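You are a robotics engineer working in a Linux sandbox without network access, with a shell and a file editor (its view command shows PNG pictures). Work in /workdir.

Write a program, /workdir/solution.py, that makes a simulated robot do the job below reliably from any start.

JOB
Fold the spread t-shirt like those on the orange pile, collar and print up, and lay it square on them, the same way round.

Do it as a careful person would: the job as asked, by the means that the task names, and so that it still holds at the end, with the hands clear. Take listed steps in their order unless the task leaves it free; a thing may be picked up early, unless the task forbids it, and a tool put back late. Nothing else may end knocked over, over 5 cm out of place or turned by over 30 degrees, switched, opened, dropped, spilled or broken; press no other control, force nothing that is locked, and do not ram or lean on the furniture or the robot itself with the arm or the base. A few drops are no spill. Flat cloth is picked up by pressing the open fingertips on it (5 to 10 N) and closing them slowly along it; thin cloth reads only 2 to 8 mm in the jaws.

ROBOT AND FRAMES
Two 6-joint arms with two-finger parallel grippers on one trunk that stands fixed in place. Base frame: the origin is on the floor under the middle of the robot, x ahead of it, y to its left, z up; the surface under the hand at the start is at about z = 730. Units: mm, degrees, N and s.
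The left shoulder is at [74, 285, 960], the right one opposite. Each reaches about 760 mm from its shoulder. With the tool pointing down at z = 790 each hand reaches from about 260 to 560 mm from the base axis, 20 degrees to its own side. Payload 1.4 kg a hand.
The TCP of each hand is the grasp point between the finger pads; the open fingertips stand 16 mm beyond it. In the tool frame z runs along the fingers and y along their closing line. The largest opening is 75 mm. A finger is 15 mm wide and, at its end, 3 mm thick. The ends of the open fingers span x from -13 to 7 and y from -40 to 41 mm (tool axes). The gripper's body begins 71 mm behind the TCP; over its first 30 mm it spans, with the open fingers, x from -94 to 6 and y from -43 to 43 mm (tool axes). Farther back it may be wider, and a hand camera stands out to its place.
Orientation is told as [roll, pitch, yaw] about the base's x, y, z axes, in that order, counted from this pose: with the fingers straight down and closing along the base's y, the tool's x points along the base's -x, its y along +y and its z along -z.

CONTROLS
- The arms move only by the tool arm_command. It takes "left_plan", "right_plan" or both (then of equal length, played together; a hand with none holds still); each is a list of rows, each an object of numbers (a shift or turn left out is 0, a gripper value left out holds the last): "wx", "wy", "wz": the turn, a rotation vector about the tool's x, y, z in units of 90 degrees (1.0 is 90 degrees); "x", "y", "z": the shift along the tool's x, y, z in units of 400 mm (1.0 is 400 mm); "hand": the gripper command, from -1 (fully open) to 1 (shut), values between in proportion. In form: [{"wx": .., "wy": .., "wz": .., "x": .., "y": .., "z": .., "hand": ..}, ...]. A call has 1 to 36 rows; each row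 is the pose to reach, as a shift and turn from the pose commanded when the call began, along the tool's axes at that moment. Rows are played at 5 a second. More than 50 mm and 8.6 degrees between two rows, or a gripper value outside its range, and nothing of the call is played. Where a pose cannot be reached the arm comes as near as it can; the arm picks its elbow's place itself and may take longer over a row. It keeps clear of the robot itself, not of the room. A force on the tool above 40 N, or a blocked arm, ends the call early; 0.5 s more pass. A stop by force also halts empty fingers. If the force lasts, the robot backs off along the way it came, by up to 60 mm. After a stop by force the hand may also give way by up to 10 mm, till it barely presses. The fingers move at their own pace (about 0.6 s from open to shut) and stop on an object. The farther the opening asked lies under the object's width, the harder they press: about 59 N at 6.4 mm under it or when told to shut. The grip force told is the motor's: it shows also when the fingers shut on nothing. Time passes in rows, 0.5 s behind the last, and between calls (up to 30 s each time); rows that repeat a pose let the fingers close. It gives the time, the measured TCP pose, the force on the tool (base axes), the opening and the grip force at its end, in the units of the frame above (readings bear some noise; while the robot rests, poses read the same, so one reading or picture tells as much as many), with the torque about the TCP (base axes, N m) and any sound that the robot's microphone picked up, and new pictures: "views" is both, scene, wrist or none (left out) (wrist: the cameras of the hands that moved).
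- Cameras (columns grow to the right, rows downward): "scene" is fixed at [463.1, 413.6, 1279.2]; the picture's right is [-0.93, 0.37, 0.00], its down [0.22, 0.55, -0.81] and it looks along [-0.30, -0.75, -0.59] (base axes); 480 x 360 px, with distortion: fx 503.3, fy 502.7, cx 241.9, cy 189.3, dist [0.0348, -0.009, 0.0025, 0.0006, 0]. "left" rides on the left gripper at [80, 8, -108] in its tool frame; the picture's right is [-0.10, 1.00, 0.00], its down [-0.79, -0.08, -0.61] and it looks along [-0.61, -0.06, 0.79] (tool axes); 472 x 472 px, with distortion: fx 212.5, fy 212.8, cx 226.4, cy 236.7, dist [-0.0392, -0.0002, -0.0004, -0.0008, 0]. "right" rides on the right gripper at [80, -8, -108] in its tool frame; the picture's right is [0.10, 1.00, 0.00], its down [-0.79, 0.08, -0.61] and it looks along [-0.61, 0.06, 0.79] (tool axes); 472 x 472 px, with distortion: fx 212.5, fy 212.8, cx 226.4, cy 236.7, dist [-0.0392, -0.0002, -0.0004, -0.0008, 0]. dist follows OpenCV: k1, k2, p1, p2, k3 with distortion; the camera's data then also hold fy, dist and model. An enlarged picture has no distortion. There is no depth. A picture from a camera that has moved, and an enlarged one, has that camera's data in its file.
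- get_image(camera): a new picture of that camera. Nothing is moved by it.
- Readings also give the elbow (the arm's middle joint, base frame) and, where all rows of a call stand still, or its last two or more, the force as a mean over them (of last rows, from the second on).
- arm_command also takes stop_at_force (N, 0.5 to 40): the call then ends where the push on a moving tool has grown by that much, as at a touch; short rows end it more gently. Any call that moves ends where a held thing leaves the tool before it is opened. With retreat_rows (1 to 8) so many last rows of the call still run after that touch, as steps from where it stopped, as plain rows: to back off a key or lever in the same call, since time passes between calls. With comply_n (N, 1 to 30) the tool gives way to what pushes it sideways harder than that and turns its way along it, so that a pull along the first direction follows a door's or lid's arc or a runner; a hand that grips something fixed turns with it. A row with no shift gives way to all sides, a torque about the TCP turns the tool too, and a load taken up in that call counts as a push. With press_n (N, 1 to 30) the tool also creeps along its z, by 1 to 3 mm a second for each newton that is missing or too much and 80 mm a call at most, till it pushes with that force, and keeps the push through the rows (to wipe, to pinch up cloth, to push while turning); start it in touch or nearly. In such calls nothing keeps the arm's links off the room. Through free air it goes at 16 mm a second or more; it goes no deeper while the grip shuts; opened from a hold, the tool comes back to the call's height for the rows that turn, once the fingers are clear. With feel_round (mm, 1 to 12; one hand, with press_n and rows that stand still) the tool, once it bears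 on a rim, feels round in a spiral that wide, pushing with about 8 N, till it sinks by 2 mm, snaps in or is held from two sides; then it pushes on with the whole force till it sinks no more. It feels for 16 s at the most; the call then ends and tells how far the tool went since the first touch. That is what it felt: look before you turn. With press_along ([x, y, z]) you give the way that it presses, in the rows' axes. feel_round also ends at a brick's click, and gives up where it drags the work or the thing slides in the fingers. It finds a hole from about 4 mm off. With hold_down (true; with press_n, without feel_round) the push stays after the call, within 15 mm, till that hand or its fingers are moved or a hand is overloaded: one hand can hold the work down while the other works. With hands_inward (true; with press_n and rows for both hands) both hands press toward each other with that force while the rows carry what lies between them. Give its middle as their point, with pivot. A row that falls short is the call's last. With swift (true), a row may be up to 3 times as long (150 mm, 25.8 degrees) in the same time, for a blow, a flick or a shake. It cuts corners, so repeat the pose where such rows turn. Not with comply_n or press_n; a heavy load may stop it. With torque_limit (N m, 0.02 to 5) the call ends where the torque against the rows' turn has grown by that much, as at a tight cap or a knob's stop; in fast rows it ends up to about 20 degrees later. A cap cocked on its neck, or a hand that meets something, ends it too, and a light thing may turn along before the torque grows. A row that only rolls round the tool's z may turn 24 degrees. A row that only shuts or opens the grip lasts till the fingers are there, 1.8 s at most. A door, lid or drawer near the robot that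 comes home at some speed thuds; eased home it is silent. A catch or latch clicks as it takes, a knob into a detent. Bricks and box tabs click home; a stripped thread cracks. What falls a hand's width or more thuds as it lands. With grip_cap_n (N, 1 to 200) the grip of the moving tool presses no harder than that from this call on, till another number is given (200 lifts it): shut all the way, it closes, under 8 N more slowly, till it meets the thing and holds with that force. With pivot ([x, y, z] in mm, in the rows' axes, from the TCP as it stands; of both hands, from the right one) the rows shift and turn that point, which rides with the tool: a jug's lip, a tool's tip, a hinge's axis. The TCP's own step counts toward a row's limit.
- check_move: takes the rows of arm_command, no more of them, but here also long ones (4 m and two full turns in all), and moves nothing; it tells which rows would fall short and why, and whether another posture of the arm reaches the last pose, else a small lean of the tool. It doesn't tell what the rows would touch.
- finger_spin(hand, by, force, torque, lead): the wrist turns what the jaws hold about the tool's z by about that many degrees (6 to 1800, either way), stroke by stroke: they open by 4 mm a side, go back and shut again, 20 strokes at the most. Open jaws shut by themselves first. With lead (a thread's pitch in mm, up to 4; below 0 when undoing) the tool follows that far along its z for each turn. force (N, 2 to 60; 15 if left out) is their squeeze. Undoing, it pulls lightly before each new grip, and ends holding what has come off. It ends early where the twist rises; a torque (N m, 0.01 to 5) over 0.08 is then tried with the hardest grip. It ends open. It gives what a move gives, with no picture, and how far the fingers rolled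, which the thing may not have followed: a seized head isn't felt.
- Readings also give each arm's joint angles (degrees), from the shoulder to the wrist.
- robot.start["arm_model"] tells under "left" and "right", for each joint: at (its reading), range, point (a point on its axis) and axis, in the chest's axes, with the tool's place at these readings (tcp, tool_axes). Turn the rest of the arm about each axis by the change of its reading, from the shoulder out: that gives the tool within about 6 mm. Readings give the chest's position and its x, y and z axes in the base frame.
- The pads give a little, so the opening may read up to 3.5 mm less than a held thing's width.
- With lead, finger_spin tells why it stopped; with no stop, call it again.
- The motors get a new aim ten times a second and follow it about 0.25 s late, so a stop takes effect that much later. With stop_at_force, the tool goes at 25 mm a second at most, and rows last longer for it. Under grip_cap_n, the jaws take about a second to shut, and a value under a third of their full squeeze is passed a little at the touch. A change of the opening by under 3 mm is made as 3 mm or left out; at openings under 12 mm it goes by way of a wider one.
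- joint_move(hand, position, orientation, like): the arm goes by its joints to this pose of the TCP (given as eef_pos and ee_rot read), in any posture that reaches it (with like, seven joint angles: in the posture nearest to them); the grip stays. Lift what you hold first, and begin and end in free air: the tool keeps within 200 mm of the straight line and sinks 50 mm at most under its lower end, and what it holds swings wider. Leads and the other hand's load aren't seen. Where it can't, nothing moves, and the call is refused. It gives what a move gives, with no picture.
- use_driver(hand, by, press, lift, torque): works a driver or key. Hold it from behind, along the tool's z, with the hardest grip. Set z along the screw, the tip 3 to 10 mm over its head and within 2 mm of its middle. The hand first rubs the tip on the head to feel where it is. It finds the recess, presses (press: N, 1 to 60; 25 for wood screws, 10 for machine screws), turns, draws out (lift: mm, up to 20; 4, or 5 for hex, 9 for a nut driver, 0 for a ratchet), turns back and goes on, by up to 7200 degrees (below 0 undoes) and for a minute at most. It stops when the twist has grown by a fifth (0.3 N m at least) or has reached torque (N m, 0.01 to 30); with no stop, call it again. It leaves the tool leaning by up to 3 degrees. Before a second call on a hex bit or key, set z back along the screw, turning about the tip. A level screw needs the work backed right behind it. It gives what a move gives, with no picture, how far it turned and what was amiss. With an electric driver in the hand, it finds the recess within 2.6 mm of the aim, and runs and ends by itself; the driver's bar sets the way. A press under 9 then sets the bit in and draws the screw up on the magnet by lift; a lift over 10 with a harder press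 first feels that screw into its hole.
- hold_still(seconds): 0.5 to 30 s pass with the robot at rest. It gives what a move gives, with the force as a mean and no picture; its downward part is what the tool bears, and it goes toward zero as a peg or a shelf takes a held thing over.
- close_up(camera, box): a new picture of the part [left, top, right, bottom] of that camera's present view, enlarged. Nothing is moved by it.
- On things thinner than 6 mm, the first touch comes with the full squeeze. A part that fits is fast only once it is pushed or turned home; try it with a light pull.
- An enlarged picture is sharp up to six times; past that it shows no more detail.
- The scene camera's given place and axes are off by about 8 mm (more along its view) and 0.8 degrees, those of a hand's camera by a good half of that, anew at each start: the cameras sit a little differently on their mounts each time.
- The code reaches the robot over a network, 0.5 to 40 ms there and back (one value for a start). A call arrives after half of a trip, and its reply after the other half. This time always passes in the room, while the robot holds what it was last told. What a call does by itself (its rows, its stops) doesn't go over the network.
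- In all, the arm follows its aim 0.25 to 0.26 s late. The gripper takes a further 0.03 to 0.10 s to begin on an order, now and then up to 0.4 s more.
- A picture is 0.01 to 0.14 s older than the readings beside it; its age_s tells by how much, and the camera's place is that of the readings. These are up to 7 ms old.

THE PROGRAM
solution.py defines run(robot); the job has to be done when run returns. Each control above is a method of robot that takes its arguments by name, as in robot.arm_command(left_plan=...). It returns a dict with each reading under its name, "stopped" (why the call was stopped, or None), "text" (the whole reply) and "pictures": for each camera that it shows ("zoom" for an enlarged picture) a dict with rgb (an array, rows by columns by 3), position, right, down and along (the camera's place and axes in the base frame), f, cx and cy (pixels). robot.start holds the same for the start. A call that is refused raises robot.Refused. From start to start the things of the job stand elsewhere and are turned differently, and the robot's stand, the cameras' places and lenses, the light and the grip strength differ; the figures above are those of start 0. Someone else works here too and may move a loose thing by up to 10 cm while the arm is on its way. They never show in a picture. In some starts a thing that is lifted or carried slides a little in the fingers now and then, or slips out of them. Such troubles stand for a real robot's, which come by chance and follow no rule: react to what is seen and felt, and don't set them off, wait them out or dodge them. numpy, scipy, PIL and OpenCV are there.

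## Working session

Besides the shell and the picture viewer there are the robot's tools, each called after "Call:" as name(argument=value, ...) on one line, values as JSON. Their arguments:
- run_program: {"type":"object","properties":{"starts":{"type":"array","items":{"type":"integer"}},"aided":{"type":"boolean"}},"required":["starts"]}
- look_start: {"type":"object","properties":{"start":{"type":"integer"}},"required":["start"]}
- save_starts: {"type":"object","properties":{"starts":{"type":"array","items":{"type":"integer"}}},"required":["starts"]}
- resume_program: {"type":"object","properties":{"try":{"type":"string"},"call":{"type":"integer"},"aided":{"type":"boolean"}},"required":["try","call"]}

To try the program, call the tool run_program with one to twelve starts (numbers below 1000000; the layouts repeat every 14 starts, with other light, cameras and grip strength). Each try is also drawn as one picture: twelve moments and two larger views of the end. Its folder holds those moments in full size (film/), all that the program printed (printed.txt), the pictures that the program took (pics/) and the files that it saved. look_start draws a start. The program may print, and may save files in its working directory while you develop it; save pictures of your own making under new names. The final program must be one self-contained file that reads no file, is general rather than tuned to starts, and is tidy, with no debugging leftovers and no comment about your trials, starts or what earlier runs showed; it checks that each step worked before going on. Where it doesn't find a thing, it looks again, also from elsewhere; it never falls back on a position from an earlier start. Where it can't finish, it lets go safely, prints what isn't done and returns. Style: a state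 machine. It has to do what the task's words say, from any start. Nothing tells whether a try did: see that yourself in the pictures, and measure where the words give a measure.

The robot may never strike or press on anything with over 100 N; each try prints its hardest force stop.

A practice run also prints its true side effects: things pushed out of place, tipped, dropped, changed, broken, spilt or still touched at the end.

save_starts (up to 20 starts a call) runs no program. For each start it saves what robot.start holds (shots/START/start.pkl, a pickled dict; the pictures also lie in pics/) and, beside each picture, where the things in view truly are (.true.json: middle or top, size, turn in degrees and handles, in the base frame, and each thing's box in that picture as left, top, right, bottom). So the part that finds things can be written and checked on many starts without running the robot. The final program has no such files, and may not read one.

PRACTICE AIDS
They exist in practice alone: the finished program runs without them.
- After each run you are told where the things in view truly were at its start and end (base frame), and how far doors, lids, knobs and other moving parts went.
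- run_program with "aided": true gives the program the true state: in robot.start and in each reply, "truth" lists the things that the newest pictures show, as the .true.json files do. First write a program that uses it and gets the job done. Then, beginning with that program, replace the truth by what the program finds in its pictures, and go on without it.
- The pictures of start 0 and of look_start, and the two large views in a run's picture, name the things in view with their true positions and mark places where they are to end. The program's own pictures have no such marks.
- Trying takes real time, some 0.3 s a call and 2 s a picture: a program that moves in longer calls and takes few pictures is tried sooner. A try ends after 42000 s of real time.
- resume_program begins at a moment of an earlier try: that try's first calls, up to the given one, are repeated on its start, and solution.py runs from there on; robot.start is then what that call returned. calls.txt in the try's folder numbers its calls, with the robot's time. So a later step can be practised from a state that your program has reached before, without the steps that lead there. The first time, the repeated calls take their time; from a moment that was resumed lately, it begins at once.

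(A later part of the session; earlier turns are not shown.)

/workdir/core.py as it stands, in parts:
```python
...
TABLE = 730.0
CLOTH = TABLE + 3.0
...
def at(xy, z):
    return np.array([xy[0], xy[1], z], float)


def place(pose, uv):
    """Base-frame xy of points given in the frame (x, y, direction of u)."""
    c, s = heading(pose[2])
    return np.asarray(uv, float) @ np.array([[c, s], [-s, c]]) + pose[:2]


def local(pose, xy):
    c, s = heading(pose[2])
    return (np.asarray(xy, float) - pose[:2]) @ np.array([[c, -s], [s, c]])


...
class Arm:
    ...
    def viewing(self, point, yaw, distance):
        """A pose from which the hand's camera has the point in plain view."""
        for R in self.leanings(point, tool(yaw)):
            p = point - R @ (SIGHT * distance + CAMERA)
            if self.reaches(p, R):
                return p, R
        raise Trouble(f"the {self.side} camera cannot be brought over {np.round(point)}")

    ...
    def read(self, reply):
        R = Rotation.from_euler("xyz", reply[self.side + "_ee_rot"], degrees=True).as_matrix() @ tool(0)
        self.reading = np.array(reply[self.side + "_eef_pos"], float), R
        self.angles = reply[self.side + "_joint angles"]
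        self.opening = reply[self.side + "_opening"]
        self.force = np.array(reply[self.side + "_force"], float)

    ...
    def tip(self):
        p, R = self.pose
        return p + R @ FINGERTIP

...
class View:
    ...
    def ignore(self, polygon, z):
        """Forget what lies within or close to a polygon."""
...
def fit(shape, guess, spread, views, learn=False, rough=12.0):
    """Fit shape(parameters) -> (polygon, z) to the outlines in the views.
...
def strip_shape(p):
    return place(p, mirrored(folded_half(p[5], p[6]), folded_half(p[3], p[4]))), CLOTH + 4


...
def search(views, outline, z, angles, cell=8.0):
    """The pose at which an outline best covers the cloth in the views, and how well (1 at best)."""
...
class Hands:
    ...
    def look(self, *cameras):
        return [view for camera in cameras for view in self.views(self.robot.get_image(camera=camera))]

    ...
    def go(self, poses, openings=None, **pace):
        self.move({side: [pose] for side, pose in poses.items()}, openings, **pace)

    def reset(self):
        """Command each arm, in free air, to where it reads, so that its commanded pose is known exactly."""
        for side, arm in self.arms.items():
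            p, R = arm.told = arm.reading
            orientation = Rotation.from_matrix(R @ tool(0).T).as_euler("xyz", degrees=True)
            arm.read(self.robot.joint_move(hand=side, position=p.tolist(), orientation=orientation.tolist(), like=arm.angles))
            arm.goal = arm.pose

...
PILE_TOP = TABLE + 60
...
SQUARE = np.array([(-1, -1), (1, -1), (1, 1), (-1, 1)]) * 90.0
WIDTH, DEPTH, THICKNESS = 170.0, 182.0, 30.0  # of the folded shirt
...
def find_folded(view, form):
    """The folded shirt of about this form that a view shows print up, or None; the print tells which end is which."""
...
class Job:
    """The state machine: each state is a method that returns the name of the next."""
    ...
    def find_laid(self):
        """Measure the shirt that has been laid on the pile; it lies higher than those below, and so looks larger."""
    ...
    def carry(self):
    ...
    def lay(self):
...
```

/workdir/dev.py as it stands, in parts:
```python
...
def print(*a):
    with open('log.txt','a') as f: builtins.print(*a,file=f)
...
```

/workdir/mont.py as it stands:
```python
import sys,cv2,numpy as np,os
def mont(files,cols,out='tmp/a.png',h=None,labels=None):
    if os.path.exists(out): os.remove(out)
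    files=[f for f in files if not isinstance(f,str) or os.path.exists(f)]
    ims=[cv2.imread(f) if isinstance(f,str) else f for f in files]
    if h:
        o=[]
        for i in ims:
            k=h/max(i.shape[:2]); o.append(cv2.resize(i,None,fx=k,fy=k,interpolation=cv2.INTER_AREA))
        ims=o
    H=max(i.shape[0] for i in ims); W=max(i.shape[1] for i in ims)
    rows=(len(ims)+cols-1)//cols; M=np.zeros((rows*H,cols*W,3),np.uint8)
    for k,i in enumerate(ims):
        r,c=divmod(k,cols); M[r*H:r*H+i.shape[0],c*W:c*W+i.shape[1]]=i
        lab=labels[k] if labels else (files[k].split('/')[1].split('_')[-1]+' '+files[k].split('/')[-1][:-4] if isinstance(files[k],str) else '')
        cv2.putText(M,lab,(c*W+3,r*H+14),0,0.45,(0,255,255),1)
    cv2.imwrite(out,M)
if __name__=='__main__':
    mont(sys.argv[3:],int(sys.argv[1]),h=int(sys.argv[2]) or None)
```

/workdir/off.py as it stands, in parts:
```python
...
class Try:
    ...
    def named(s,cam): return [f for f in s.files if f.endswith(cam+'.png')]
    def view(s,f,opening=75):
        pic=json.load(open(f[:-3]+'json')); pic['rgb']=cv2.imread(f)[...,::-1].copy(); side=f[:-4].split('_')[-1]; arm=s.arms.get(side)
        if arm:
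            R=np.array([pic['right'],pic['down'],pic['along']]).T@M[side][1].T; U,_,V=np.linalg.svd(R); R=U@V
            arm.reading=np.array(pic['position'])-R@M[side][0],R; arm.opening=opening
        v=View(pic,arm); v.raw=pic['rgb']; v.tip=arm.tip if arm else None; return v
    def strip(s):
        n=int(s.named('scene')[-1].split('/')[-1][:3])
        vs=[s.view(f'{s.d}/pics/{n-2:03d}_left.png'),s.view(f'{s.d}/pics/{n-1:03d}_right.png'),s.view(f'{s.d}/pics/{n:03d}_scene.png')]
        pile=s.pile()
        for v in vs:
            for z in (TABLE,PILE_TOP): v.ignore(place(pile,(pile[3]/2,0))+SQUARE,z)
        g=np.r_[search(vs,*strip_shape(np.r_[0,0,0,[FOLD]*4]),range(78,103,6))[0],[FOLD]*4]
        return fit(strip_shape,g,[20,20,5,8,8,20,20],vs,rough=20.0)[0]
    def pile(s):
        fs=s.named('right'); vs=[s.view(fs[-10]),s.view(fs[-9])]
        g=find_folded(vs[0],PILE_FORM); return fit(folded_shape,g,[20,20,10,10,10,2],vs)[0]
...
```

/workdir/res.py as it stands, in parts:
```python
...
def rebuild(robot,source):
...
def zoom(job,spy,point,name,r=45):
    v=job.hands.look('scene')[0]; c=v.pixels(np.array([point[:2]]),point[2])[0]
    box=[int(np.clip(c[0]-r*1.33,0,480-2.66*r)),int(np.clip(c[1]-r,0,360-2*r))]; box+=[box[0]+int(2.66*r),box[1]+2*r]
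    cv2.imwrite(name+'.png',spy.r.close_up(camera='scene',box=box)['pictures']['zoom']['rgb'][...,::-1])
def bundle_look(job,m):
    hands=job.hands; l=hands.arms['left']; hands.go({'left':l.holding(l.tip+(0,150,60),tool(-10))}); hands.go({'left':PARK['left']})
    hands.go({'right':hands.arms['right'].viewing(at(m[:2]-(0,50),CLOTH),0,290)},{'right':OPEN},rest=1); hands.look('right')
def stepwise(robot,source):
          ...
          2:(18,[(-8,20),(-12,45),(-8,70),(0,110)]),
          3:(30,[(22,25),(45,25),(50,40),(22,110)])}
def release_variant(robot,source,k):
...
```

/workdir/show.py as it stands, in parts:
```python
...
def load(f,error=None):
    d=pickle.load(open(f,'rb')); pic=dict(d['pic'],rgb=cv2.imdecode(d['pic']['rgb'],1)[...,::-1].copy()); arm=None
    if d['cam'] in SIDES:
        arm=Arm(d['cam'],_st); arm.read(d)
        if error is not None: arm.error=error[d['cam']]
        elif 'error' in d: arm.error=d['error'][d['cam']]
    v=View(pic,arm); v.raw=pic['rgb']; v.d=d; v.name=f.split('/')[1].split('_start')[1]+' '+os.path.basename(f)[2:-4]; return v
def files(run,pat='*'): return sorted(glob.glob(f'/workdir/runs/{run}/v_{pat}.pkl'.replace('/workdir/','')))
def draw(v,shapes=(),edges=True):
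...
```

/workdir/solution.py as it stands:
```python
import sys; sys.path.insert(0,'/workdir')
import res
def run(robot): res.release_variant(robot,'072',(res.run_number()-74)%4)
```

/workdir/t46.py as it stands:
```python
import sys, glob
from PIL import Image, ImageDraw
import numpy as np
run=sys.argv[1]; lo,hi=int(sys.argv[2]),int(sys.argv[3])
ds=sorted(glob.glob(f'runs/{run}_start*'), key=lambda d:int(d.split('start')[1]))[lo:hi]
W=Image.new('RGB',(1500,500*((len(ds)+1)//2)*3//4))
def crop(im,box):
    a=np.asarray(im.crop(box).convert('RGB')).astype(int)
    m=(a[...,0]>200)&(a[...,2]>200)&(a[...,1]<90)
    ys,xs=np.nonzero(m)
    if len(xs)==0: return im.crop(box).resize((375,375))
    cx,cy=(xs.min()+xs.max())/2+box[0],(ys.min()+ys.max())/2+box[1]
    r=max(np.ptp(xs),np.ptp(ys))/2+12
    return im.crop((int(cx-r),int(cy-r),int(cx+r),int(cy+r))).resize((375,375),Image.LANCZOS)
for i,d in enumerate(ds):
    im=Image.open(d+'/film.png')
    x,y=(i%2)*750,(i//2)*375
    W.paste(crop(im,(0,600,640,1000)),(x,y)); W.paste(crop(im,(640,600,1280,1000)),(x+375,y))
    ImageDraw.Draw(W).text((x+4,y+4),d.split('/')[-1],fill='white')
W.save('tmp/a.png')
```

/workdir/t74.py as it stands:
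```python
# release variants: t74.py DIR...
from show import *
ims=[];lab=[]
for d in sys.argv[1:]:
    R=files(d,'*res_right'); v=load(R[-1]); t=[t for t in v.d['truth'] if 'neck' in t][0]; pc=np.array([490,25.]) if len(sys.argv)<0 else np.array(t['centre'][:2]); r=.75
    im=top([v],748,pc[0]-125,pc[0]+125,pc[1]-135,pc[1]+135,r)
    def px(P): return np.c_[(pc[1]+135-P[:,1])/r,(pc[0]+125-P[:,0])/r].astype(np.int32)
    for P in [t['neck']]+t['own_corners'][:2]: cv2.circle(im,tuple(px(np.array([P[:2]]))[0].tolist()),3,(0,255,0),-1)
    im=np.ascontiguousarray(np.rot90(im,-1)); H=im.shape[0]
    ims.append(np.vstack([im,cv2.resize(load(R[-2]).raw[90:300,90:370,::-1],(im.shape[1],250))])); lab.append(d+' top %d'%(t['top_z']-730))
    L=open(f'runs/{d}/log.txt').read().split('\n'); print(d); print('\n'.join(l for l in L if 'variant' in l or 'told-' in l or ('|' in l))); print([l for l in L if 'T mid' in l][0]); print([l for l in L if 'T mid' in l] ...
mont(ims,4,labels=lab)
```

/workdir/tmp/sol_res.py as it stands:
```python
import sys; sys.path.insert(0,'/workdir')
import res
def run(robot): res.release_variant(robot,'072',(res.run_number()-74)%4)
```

View /workdir/tmp/a.png

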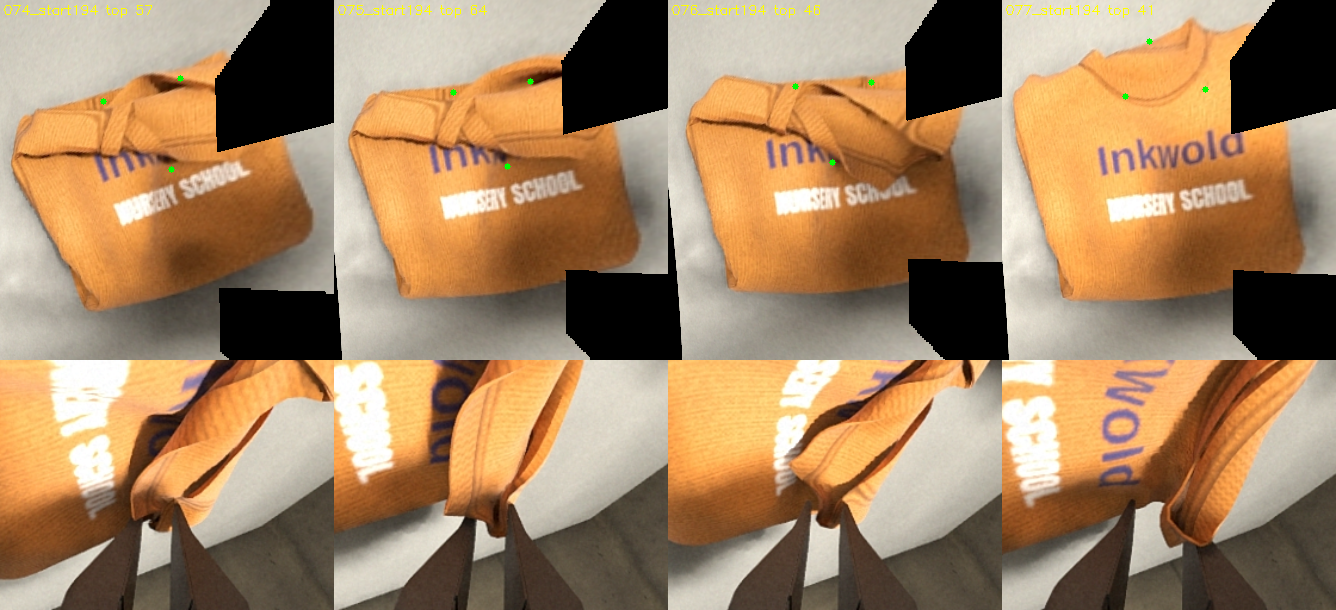

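```bash
cd /workdir; cat > t75.py <<'E'
# shoulder grips of clean tries: t75.py RUN starts
import sys
from off import *
from show import draw,top
from mont import mont
ims=[];lab=[]
for st in sys.argv[2:]:
    t=Try(sys.argv[1],st); n=int(t.named('scene')[-1].split('/')[-1][:3]); last=int(t.named('left')[-1].split('/')[-1][:3])
    fs=[f for f in t.files if n<int(f.split('/')[-1][:3])<=last]; print(st,[f.split('/')[-1][:-4] for f in fs]); sh=t.strip()
    for f in fs[-5:]:
        v=t.view(f); ims.append(draw(v,[strip_shape(sh)],edges=False)[:330,50:420]); lab.append(st+' '+f.split('/')[-1][:-4]); print('   ',f.split('/')[-1],'tip uv',local(sh,v.tip[:2]),v.tip[2].round())
mont(ims,5,h=270,labels=lab)
E
python t75.py 072 194 192 185 186
```

```text
194 ['087_left', '092_left', '099_right', '104_right', '110_left']
    087_left.png tip uv [18.1 85.6] 817.0
    092_left.png tip uv [28.  95.1] 730.0
    099_right.png tip uv [ 20.  -75.8] 814.0
    104_right.png tip uv [ 31.5 -64.1] 739.0
    110_left.png tip uv [69.4 66.6] 847.0
192 ['083_left', '088_left', '095_right', '100_right', '106_left']
    083_left.png tip uv [16.9 85. ] 816.0
    088_left.png tip uv [27.3 81.8] 732.0
    095_right.png tip uv [ 18.5 -73.7] 817.0
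    100_right.png tip uv [ 26.7 -72.4] 739.0
    106_left.png tip uv [63.8 62.1] 842.0
185 ['100_left', '106_left', '113_right', '119_right', '127_right', '132_left']
    106_left.png tip uv [26.5 63.6] 739.0
    113_right.png tip uv [ 19.1 -74.1] 817.0
    119_right.png tip uv [  9.6 -67.7] 721.0
    127_right.png tip uv [ 17.4 -63. ] 722.0
    132_left.png tip uv [73.9 49.3] 845.0
186 ['178_left', '185_left', '191_right', '196_right', '204_right', '210_right', '216_right', '222_right', '229_right', '234_right', '240_right', '245_left']
    222_right.png tip uv [ 27.2 -61.2] 730.0
    229_right.png tip uv [ 22.8 -67.2] 817.0
    234_right.png tip uv [ 22.3 -63.5] 729.0
    240_right.png tip uv [ 33.1 -55. ] 729.0
    245_left.png tip uv [64.  25.7] 844.0
```

View /workdir/tmp/a.png

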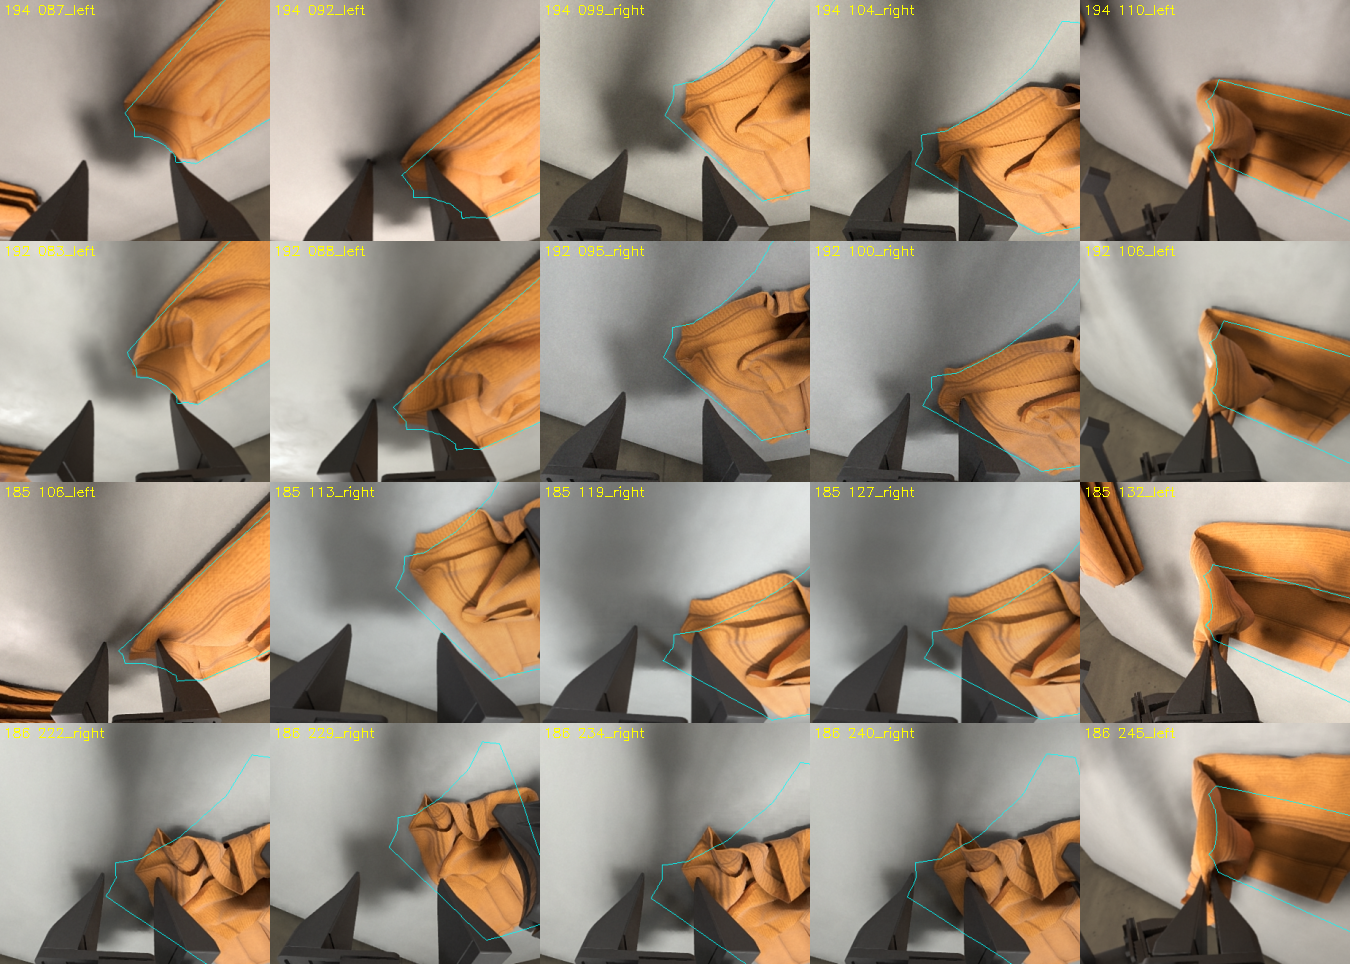

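```bash
cd /workdir; for d in 068_start171 069_start154 068_start161 069_start157; do echo $d; awk '/> grips/{f=1} /== carry/{f=0} f' runs/$d/log.txt | cut -c1-210; done; python - <<'E'
from show import *
ims=[];lab=[]
for d in ('068_start171','069_start154','068_start161','069_start157'):
    L=files(d,'*halve_left'); R=files(d,'*halve_right'); S=files(d,'*halve_scene'); C=files(d,'*carry_right')
    for f in (L[-2],L[-1],R[-1],C[2]): ims.append(load(f).raw[:330,50:420,::-1]); lab.append(d+f[-18:-4])
    ims.append(cv2.resize(load(S[-1]).raw[60:230,100:300,::-1],None,fx=2,fy=2)); lab.append('')
mont(ims,5,h=270,labels=lab)
E
```

```text
068_start171
  > grips [39.4 67.8] [-2.5 10.4] [ 35.3 -47.5] [-21.4   4.2]
  #115 t126.6 r719 l tip[440,-41,840] err[5,4,-5] told[-4,-3,12] F[4,-2,-1] op 2.0/54 | r tip[562,-33,838] err[-8,2,-11] told[10,1,14] F[4,0,-1] op 3.1/54 
      T mid [506 -25 763] top 854 neck [507 -40 851] hem [465  93 527 105] slv [462 -23 481 -49]
  > hem [492.3  95.9  95.9] [ 3.1 -4.1  2. ] [1.] 91
  #117 t128.8 r744 l tip[434,59,756] err[2,2,3] told[-8,1,-14] F[1,1,2] op 2.0/54 | r tip[558,67,748] err[-9,-3,-4] told[12,7,-2] F[-7,-4,2] op 3.1/54 
      T mid [507  30 745] top 779 neck [504  56 766] hem [463  96 521 113] slv [490  63 477  -1]
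  #121 t129.7 r757 l tip[435,59,754] err[3,2,1] told[-9,1,-12] F[1,0,2] op 17.9/0 | r tip[565,70,753] err[-3,0,0] told[5,4,-6] F[-7,-4,2] op 17.9/0 
      T mid [508  31 745] top 785 neck [507  48 768] hem [466  96 522 114] slv [491  62 479   0]
  #122 t131.5 r773 l tip[429,74,866] err[10,-1,3] told[-7,-1,7] F[0,0,-1] op 17.9/0 | r tip[578,93,859] err[7,1,-4] told[-4,-3,17] F[-1,0,-1] op 17.9/0 
      T mid [508  33 746] top 799 neck [509  75 771] hem [466  97 522 115] slv [490  63 479   0]
  #123 t133.3 r783 l tip[431,224,925] err[3,0,-1] told[-2,5,-2] F[-6,0,-2] op 17.9/0 
  #124 t135.0 r784 l tip[311,432,976] err[-3,2,2] told[-4,-5,0] F[2,2,1] op 17.9/0 
069_start154
  > grips [34.  54.7] [1.2 3.5] [ 39.4 -66.9] [0.8 7.9]
  #105 t114.4 r782 l tip[449,-48,847] err[3,1,-2] told[-2,-1,8] F[4,-2,0] op 2.9/59 | r tip[584,-35,848] err[-4,3,4] told[4,-1,-6] F[2,0,1] op 2.6/59 
      T mid [490 -18 761] top 849 neck [505 -52 849] hem [426 108 499 107] slv [466 -16 486   7]
  > hem [486.1  97.9  94.5] [-10.2  -2.1  -0.5] [1.] 92
  #107 t116.6 r814 l tip[428,58,754] err[2,1,0] told[-7,1,-11] F[1,1,1] op 2.9/59 | r tip[563,48,755] err[-6,0,4] told[1,0,-19] F[0,-1,3] op 2.6/59 
      T mid [478  25 742] top 770 neck [485  49 763] hem [431 110 500 108] slv [457  53 476  49]
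  #111 t117.6 r831 l tip[430,59,753] err[3,1,-2] told[-9,1,-10] F[0,1,2] op 17.9/0 | r tip[568,51,757] err[-1,3,5] told[-3,-3,-20] F[2,0,3] op 17.6/0 
      T mid [482  25 742] top 772 neck [486  44 768] hem [433 110 500 109] slv [460  51 478  48]
  #112 t119.3 r852 l tip[422,71,870] err[8,-4,5] told[-5,1,4] F[0,0,-1] op 17.9/0 | r tip[579,73,856] err[5,3,-6] told[-1,-4,20] F[-1,1,-1] op 17.6/0 
      T mid [483  29 743] top 786 neck [494  78 768] hem [431 110 496 112] slv [459  53 479  50]
  #113 t121.3 r862 l tip[424,218,927] err[2,-3,-3] told[-2,8,-1] F[-6,0,-2] op 17.9/0 
  #114 t123.0 r863 l tip[317,429,974] err[2,-1,0] told[-8,-2,2] F[3,2,1] op 17.9/0 
068_start161
  > grips [35.5 65.5] [-10.9   2.6] [ 38.3 -54.8] [-16.2   1.7]
  #103 t118.7 r703 l tip[419,-39,843] err[1,0,-5] told[-1,0,11] F[4,-2,0] op 3.3/8 | r tip[553,-39,846] err[-5,1,0] told[8,1,-7] F[-6,-2,-1] op 3.7/10 
      T mid [478 -28 762] top 862 neck [479 -55 852] hem [446 105 511  91] slv [428 -31 477  -1]
  > hem [484.3 100.7  89.3] [-1.1  0.7 -0.7] [1.] 96
  #105 t121.0 r730 l tip[416,74,753] err[1,1,0] told[-6,2,-10] F[0,0,2] op 3.3/8 | r tip[554,64,751] err[-3,1,-1] told[-1,-1,-15] F[1,0,2] op 3.7/10 
      T mid [479  21 742] top 772 neck [478  53 764] hem [454 104 510  93] slv [433  48 479  52]
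  #109 t122.9 r753 l tip[415,74,752] err[-1,2,-2] told[-5,1,-9] F[0,0,3] op 14.4/0 | r tip[556,64,749] err[-1,1,-3] told[-3,-2,-12] F[1,0,1] op 17.8/0 
      T mid [479  21 742] top 776 neck [478  50 765] hem [454 105 510  93] slv [433  48 479  52]
  #110 t124.6 r770 l tip[410,91,866] err[5,-1,2] told[-2,-1,7] F[0,1,-2] op 17.4/0 | r tip[568,89,861] err[5,4,-2] told[-3,-7,13] F[-1,0,-1] op 17.8/0 
      T mid [478  24 741] top 766 neck [474 124 732] hem [453 106 512  93] slv [431  50 480  52]
  #111 t126.5 r773 l tip[410,239,925] err[0,-2,-1] told[0,6,-2] F[-5,0,-2] op 17.4/0 
  #112 t128.2 r773 l tip[311,429,974] err[-3,-1,0] told[-2,-1,4] F[2,0,0] op 17.4/0 
069_start157
  > grips [31.8 59.4] [0.2 8.9] [ 35.4 -58.1] [-13.6   6.1]
  #104 t110.9 r670 l tip[448,-47,843] err[4,3,-5] told[-3,-2,12] F[4,-3,0] op 2.5/13 | r tip[581,-36,848] err[-1,2,3] told[5,1,-7] F[-9,-2,-1] op 3.0/54 
      T mid [511 -26 763] top 859 neck [512 -51 854] hem [444  97 509 106] slv [494   0 507 -42]
  > hem [485.7 104.7 100.3] [-10.9   4.7   4.8] [1.] 95
  #106 t113.1 r696 l tip[426,59,753] err[-1,3,-1] told[-5,1,-10] F[2,1,1] op 2.5/12 | r tip[562,61,753] err[-4,-2,1] told[-1,1,-16] F[0,0,2] op 3.0/54 
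      T mid [502  16 743] top 778 neck [493  49 763] hem [443  96 509 107] slv [480  59 491 -11]
  #110 t114.0 r712 l tip[429,60,753] err[2,3,-2] told[-7,0,-9] F[0,0,3] op 17.5/0 | r tip[569,65,755] err[3,2,4] told[-7,-2,-19] F[2,0,1] op 18.0/0 
      T mid [502  15 743] top 778 neck [494  53 770] hem [444  96 509 108] slv [479  58 491 -11]
  #111 t115.8 r732 l tip[419,71,868] err[6,-2,3] told[-4,0,7] F[2,1,-2] op 17.5/0 | r tip[575,87,863] err[6,1,1] told[-8,-5,3] F[5,4,-1] op 18.0/0 
      T mid [502  22 743] top 778 neck [477 103 743] hem [434 100 504 113] slv [477  62 492  -7]
  #112 t117.7 r740 l tip[425,216,928] err[6,-5,0] told[-6,10,-3] F[-5,1,-1] op 17.5/0 
  #113 t119.4 r741 l tip[316,429,971] err[1,-1,-3] told[-7,-1,6] F[1,3,0] op 17.5/0 
```

View /workdir/tmp/a.png

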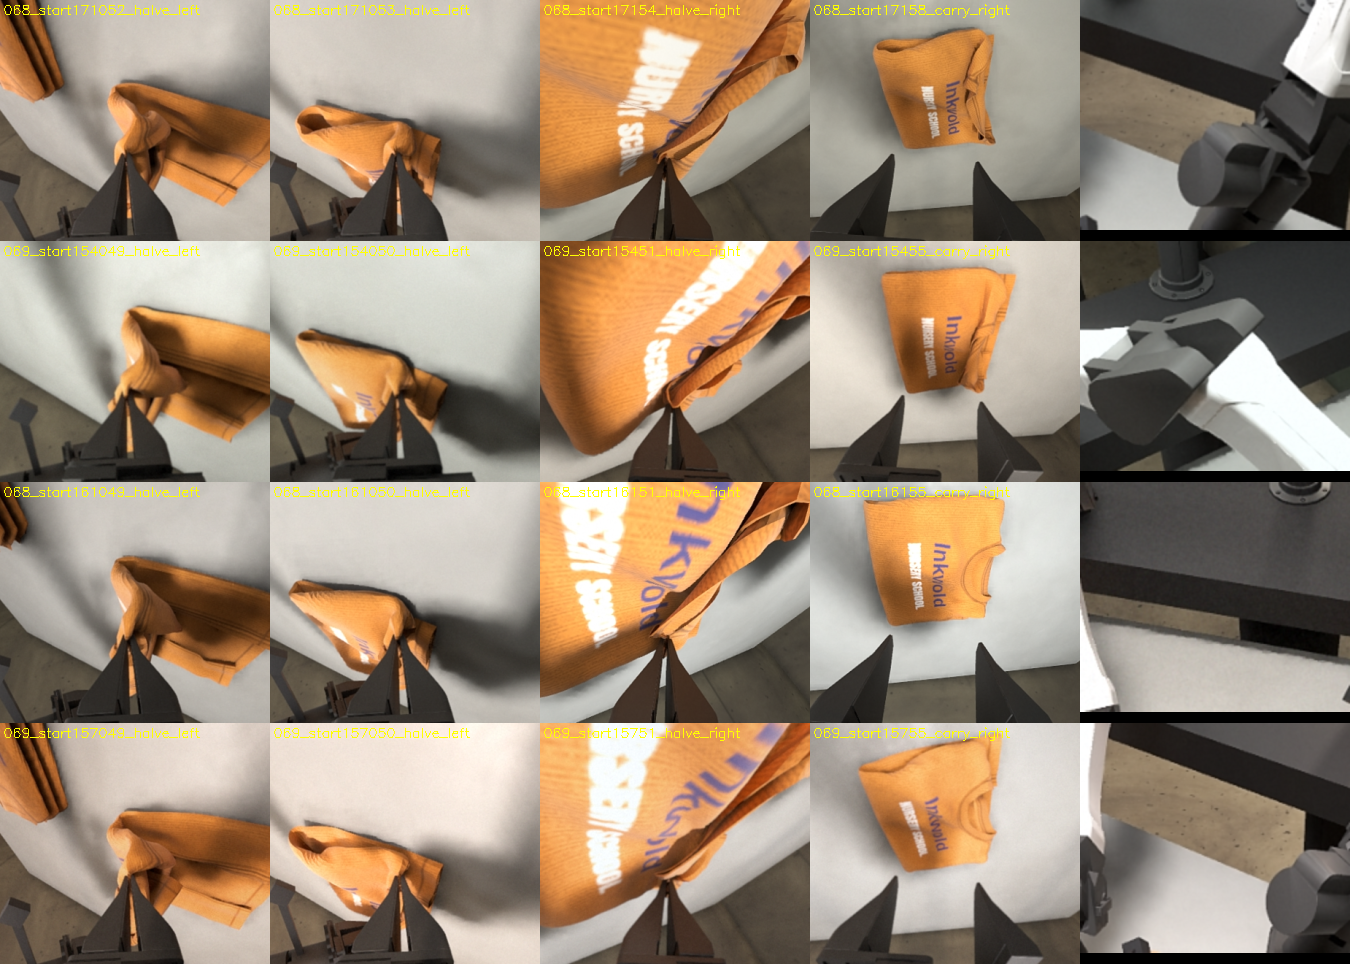

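```bash
cd /workdir; python - <<'E'
s=open('res.py').read()
s=s.replace("          3:(30,[(22,25),(45,25),(50,40),(22,110)])}","""          3:(30,[(22,25),(45,25),(50,40),(22,110)]),
          4:(38,[(22,28),(45,28),(50,43),(22,110)]),
          5:(30,[(22,31),(45,31),(50,45),(22,110)]),
          6:(38,[(22,21),(45,21),(50,38),(22,110)])}""")
s=s.replace("hands.go({'right':hands.arms['right'].viewing(at(m[:2]-(0,50),CLOTH),0,290)}","hands.go({'right':hands.arms['right'].viewing(at(m[:2]-(-10,35),CLOTH),0,300)}")
open('res.py','w').write(s)
E
sed -i 's/(res.run_number()-74)%4/res.run_number()-74/' tmp/sol_res.py; cp tmp/sol_res.py solution.py
```

```text
(no output)
```

Call:
resume_program(try="072_start194", call=93, aided=true)

```text
start 194: the program ran to its end; ended at 125 s after 9 calls; force stops 0; side effects: none; picture: runs/078_start194/film.png
truly, at the start (base frame, mm): orange t-shirt middle [428.0, 1.0, 732.0], its own corners (two of the hem, then the upper outer ends) [[590.0, -195.0, 732.0], [664.0, 97.0, 732.0], [387.0, 249.0, 733.0], [274.0, -197.0, 733.0]], the middle of its top edge [254.0, 45.0, 732.0], 100% lying open; folded orange t-shirt middle [312.0, -421.0, 781.0], turned -90.0 degrees; folded orange t-shirt middle [318.0, -423.0, 760.0], turned -89.0 degrees; folded orange t-shirt middle [312.0, -418.0, 740.0], turned -91.0 degrees
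truly, at the end (base frame, mm): orange t-shirt middle [490.0, 33.0, 742.0], its own corners (two of the hem, then the upper outer ends) [[458.0, 97.0, 740.0], [520.0, 100.0, 737.0], [448.0, 75.0, 743.0], [482.0, 62.0, 735.0]], the middle of its top edge [475.0, 133.0, 732.0], 31% lying open
```

Call:
resume_program(try="072_start194", call=93, aided=true)

```text
start 194: the program ran to its end; ended at 125 s after 9 calls; force stops 0; side effects: none; picture: runs/079_start194/film.png
truly, at the start (base frame, mm): orange t-shirt middle [428.0, 1.0, 732.0], its own corners (two of the hem, then the upper outer ends) [[590.0, -195.0, 732.0], [664.0, 97.0, 732.0], [387.0, 249.0, 733.0], [274.0, -197.0, 733.0]], the middle of its top edge [254.0, 45.0, 732.0], 100% lying open; folded orange t-shirt middle [312.0, -421.0, 781.0], turned -90.0 degrees; folded orange t-shirt middle [318.0, -423.0, 760.0], turned -89.0 degrees; folded orange t-shirt middle [312.0, -418.0, 740.0], turned -91.0 degrees
truly, at the end (base frame, mm): orange t-shirt middle [488.0, 30.0, 744.0], its own corners (two of the hem, then the upper outer ends) [[457.0, 97.0, 742.0], [516.0, 102.0, 738.0], [446.0, 76.0, 742.0], [480.0, 63.0, 735.0]], the middle of its top edge [490.0, 61.0, 772.0], 26% lying open
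```

Call:
resume_program(try="072_start194", call=93, aided=true)

```text
start 194: the program ran to its end; ended at 125 s after 9 calls; force stops 0; side effects: none; picture: runs/080_start194/film.png
truly, at the start (base frame, mm): orange t-shirt middle [428.0, 1.0, 732.0], its own corners (two of the hem, then the upper outer ends) [[590.0, -195.0, 732.0], [664.0, 97.0, 732.0], [387.0, 249.0, 733.0], [274.0, -197.0, 733.0]], the middle of its top edge [254.0, 45.0, 732.0], 100% lying open; folded orange t-shirt middle [312.0, -421.0, 781.0], turned -90.0 degrees; folded orange t-shirt middle [318.0, -423.0, 760.0], turned -89.0 degrees; folded orange t-shirt middle [312.0, -418.0, 740.0], turned -91.0 degrees
truly, at the end (base frame, mm): orange t-shirt middle [494.0, 40.0, 741.0], its own corners (two of the hem, then the upper outer ends) [[456.0, 101.0, 740.0], [518.0, 110.0, 737.0], [448.0, 79.0, 743.0], [483.0, 68.0, 735.0]], the middle of its top edge [471.0, 140.0, 732.0], 31% lying open
```

```bash
cd /workdir; python t74.py 077_start194 078_start194 079_start194 080_start194 | grep -v told-
```

```text
077_start194
variant 3 (30, [(22, 25), (45, 25), (50, 40), (22, 110)])
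  #2 t116.8 r10 l tip[406,71,754] err[3,0,-1] told[-9,4,-8] F[0,0,1] op 18.3/0 | r tip[553,61,756] err[6,4,2] told[-4,0,-8] F[1,0,3] op 29.9/0 
  #3 t117.9 r20 l tip[378,110,762] err[-2,-1,-5] told[0,2,9] F[2,-1,-2] op 18.3/0 | r tip[554,97,769] err[-5,-3,-10] told[7,7,4] F[-7,-4,2] op 30.2/0 
  #5 t119.3 r32 l tip[398,84,867] err[6,-7,2] told[-3,5,7] F[0,1,-1] op 18.3/0 | r tip[555,79,851] err[2,1,-13] told[-2,-3,24] F[2,2,0] op 30.2/0 
      T mid [485  26 742] top 773 neck [490  50 766] hem [453  96 513  97] slv [443  74 476  61]
      T mid [489  35 741] top 771 neck [474 139 733] hem [456  98 516 103] slv [446  76 480  64]
078_start194
variant 4 (38, [(22, 28), (45, 28), (50, 43), (22, 110)])
  #2 t117.0 r12 l tip[406,71,754] err[3,0,-1] told[-9,4,-8] F[0,0,1] op 18.3/0 | r tip[553,62,757] err[6,5,3] told[-4,-1,-8] F[0,0,4] op 38.0/0 
  #3 t118.1 r24 l tip[378,110,762] err[-2,-1,-4] told[0,2,9] F[2,-1,-2] op 18.3/0 | r tip[554,97,771] err[-4,-3,-10] told[7,7,5] F[-7,-4,2] op 38.0/0 
  #5 t119.4 r36 l tip[399,84,868] err[7,-7,3] told[-4,5,6] F[0,1,-1] op 18.3/0 | r tip[554,78,848] err[1,0,-16] told[-2,-3,25] F[2,1,-1] op 38.0/0 
      T mid [485  26 742] top 773 neck [490  50 766] hem [453  96 513  97] slv [443  74 476  61]
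      T mid [490  33 742] top 771 neck [475 133 732] hem [458  97 520 100] slv [448  75 482  62]
079_start194
variant 5 (30, [(22, 31), (45, 31), (50, 45), (22, 110)])
  #2 t116.8 r9 l tip[406,71,754] err[3,0,-1] told[-9,4,-8] F[0,0,1] op 18.3/0 | r tip[553,61,756] err[6,4,2] told[-4,0,-8] F[1,0,3] op 29.9/0 
  #3 t118.3 r21 l tip[378,110,763] err[-2,-1,-4] told[1,2,8] F[3,-1,-1] op 18.3/0 | r tip[558,101,779] err[0,0,-6] told[2,3,1] F[-4,-2,2] op 30.2/0 
  #5 t119.7 r30 l tip[399,84,867] err[7,-6,2] told[-4,4,7] F[0,1,-1] op 18.3/0 | r tip[557,81,858] err[4,3,-6] told[-5,-5,16] F[5,4,1] op 30.2/0 
      T mid [485  26 742] top 773 neck [490  50 766] hem [453  96 513  97] slv [443  74 476  61]
      T mid [488  30 744] top 794 neck [490  61 772] hem [457  97 516 102] slv [446  76 480  63]
080_start194
variant 6 (38, [(22, 21), (45, 21), (50, 38), (22, 110)])
  #2 t117.0 r12 l tip[406,71,754] err[3,0,-1] told[-9,4,-8] F[0,0,1] op 18.3/0 | r tip[553,62,757] err[6,5,3] told[-4,-1,-8] F[0,0,4] op 38.0/0 
  #3 t118.3 r25 l tip[378,110,762] err[-2,-1,-4] told[0,2,8] F[3,-1,-2] op 18.3/0 | r tip[555,97,764] err[-3,-3,-11] told[6,7,5] F[-7,-4,2] op 38.0/0 
  #5 t119.7 r36 l tip[399,84,868] err[7,-7,3] told[-4,5,6] F[0,1,-1] op 18.3/0 | r tip[553,78,848] err[1,0,-16] told[0,-2,28] F[-1,0,-1] op 38.0/0 
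      T mid [485  26 742] top 773 neck [490  50 766] hem [453  96 513  97] slv [443  74 476  61]
      T mid [494  40 741] top 771 neck [471 140 732] hem [456 101 518 110] slv [448  79 483  68]
```

View /workdir/tmp/a.png

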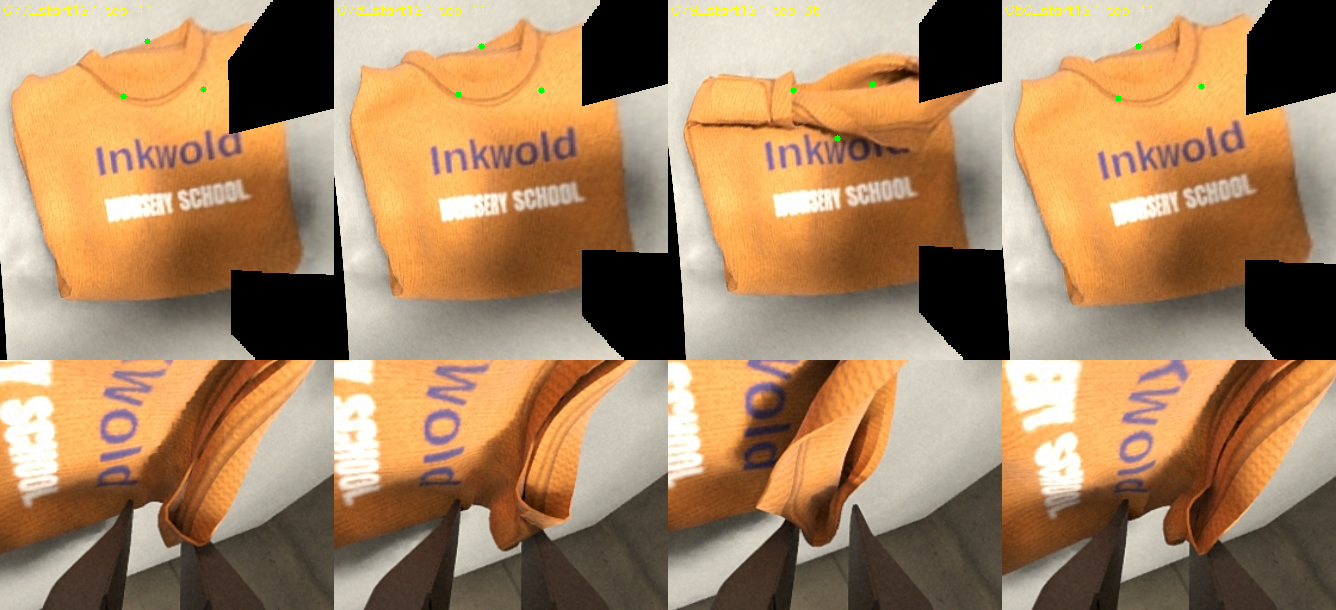

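```bash
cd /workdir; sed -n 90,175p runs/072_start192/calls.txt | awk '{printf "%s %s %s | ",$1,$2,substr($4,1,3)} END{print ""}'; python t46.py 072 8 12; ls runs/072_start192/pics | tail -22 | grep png
```

```text
90 105.8 get | 91 108.0 arm | 92 108.9 arm | 93 110.8 arm | 94 112.5 arm | 95 114.2 arm | 96 117.9 arm | 97 117.9 get | 98 120.4 arm | 99 120.4 get | 100 123.8 arm | 101 123.8 get | 102 125.9 arm | 103 125.9 get | 104 128.7 arm | 105 128.7 get | 106 129.5 arm | 107 130.2 arm | 108 130.9 arm | 109 132.1 arm | 110 132.8 arm | 111 133.5 arm | 112 134.6 arm | 113 136.3 arm | 114 137.0 arm | 115 143.4 arm | 116 143.4 get | 117 146.7 arm | 118 147.7 arm | 119 149.8 arm | 120 153.2 arm | 121 153.2 get | 122 155.5 arm | 123 155.5 get | 124 158.0 arm | 125 158.9 arm | 126 159.6 arm | 127 160.5 arm | 128 161.2 arm | 129 161.9 arm | 130 163.7 arm | 131 164.6 arm | 132 165.7 arm | 133 166.6 arm | 134 167.3 arm | 135 168.2 arm | 136 169.9 arm | 137 171.1 arm | 138 173.8 arm | 139 174.7 arm | 140 175.4 arm | 141 176.3 arm | 142 178.0 arm | 143 178.9 arm | 144 181.9 arm | 145 181.9 get | 146 184.2 arm | 147 184.2 get | 148 186.5 arm | 
106_left.png
114_right.png
117_right.png
119_right.png
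121_right.png
124_right.png
136_right.png
142_right.png
145_right.png
169_right.png
172_right.png
```

View /workdir/tmp/a.png

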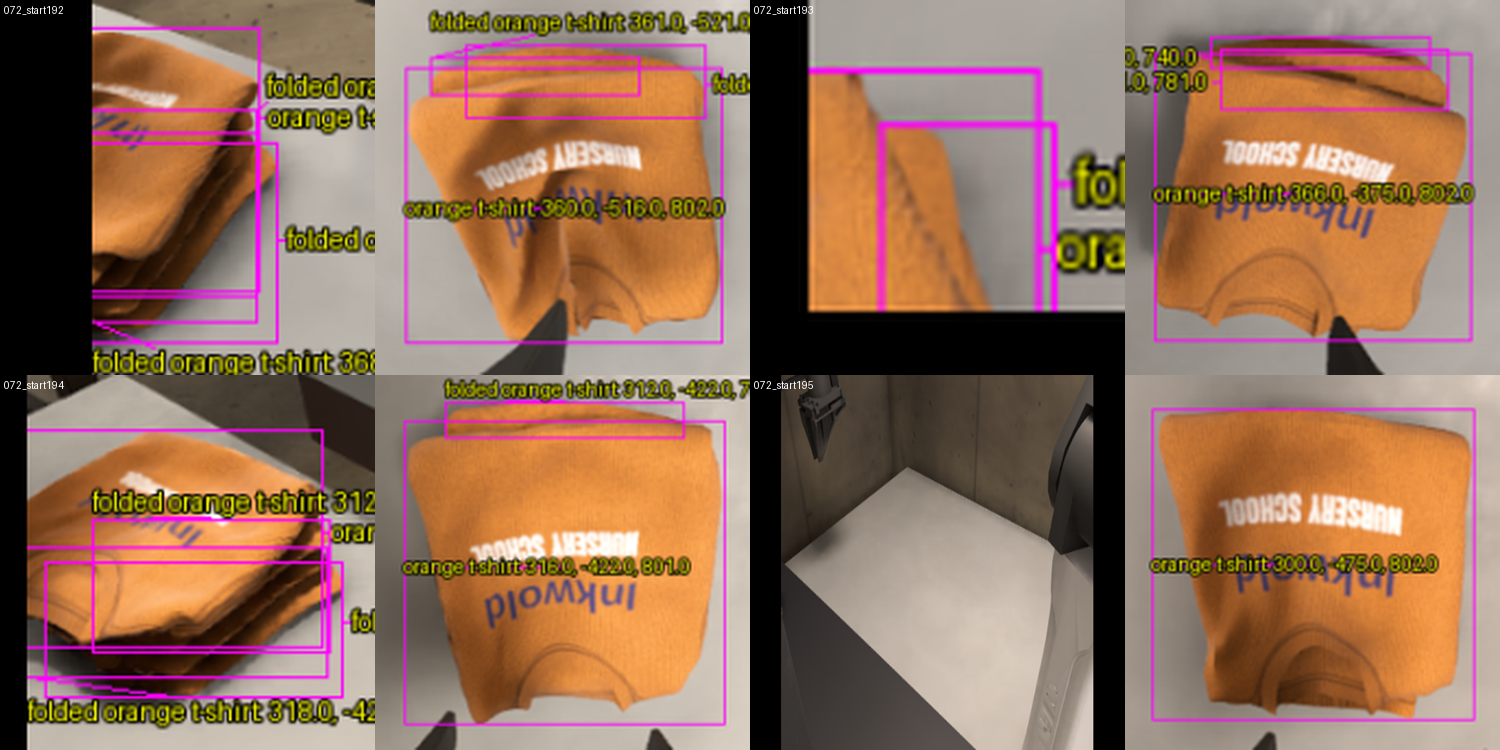

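```bash
cd /workdir; cat >> off.py <<'E'
def bundle(t):
    fs=t.named('right'); vs=[t.view(fs[-8]),t.view(fs[-7])]; pile=t.pile()
    for v in vs:
        for z in (TABLE,PILE_TOP): v.ignore(place(pile,(pile[3]/2,0))+SQUARE,z)
    g=find_folded(vs[0],[DEPTH,WIDTH,CLOTH+12]); return fit(folded_shape,g,[20,20,5,12,8,1],vs,rough=20.0)[0]
E
cat >> res.py <<'E'
def restore(robot,source):
    job,spy=rebuild(robot,source); start=int(re.search(r'start(\d+)',os.getcwd()).group(1)); d=f'/workdir/runs/{source}_start{start}'
    job.pile,job.shirt=pickle.load(open(d+'/things.pkl','rb')); job.shape=folded_shape; job.hands.reset(); return job,spy
def carry_variant(robot,source,changes,stepwise=False):
    job,spy=restore(robot,source); hands=job.hands; W.log('variant',changes)
    for k,x in changes.items(): setattr(core,k,x)
    core.Job.note_look=lambda self,*c: None
    look_at,move=job.look_at,hands.move; job.find_pile=lambda:None; job.look_at=lambda s:[]; job.locate=lambda *a:None; k=[0]
    def stepped(routes,openings=None,**kw):
        if not(job.arms['right'].holds and len(routes['right'])>=4): return move(routes,openings,**kw)
        for pose in routes['right']:
            move({'right':[pose]},openings,**{**kw,'rest':0}); hands.look('right'); zoom(job,spy,job.arms['right'].tip+(50,0,-30),'z_%02d'%k[0],50); k[0]+=1
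    if stepwise: hands.move=stepped
    spy.state='carry'; job.carry(); job.look_at=look_at; spy.state='lay'; job.lay(); hands.move=move; spy.state='laid'; W.log('LAID at call',spy.n); job.find_laid()
E
python - <<'E'
from off import *
for run,st in (('072',192),('072',194),('072',185),('071',176),('072',190)):
    t=Try(run,st); x=(t.pile(),bundle(t)); print(x); pickle.dump(x,open(t.d+'/things.pkl','wb')); pickle.dump({h:a.error for h,a in t.arms.items()},open(t.d+'/errors.pkl','wb'))
E
cat > tmp/sol_res.py <<'E'
import sys; sys.path.insert(0,'/workdir')
import res
def run(robot): res.carry_variant(robot,'072',{},stepwise=True)
E
cp tmp/sol_res.py solution.py
```

```text
(array([ 465.3, -512.9, -178.6,  189.7,  164.7,  785.7]), array([467.1, 128.7, -85.3, 191.4, 179.6, 745.6]))
(array([ 400.1, -423.4, -179.5,  190.7,  163.2,  786.2]), array([461.2, 119.6, -75.3, 174.2, 184.9, 745.7]))
(array([ 494.2, -338.7, -181.1,  189.9,  161.6,  786.1]), array([421.4, 107. , -84.4, 183.5, 175.7, 745.3]))
(array([ 453.7, -426. , -180.2,  189.2,  163.3,  785.9]), array([463.8, 136.4, -85.8, 197.9, 177. , 745.4]))
(array([ 458.9, -424. , -179.8,  191.6,  164. ,  786. ]), array([474.7, 113.4, -84.3, 188.8, 180.8, 745.4]))
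```

Call:
resume_program(try="072_start192", call=103, aided=true)

```text
start 192: the program ran to its end; ended at 162 s after 60 calls; force stops 0; side effects: none; picture: runs/081_start192/film.png
truly, at the start (base frame, mm): orange t-shirt middle [481.0, -89.0, 732.0], its own corners (two of the hem, then the upper outer ends) [[695.0, -227.0, 732.0], [677.0, 73.0, 732.0], [366.0, 134.0, 733.0], [394.0, -325.0, 733.0]], the middle of its top edge [301.0, -100.0, 732.0], 100% lying open; folded orange t-shirt middle [362.0, -521.0, 781.0], turned -90.0 degrees; folded orange t-shirt middle [368.0, -523.0, 760.0], turned -89.0 degrees; folded orange t-shirt middle [362.0, -518.0, 740.0], turned -91.0 degrees
truly, at the end (base frame, mm): orange t-shirt middle [363.0, -520.0, 803.0], its own corners (two of the hem, then the upper outer ends) [[442.0, -502.0, 800.0], [449.0, -540.0, 798.0], [408.0, -482.0, 807.0], [404.0, -519.0, 796.0]], the middle of its top edge [457.0, -515.0, 800.0], 28% lying open; folded orange t-shirt middle [362.0, -521.0, 781.0], turned -90.0 degrees; folded orange t-shirt middle [368.0, -523.0, 760.0], turned -89.0 degrees; folded orange t-shirt middle [362.0, -518.0, 740.0], turned -91.0 degrees
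```

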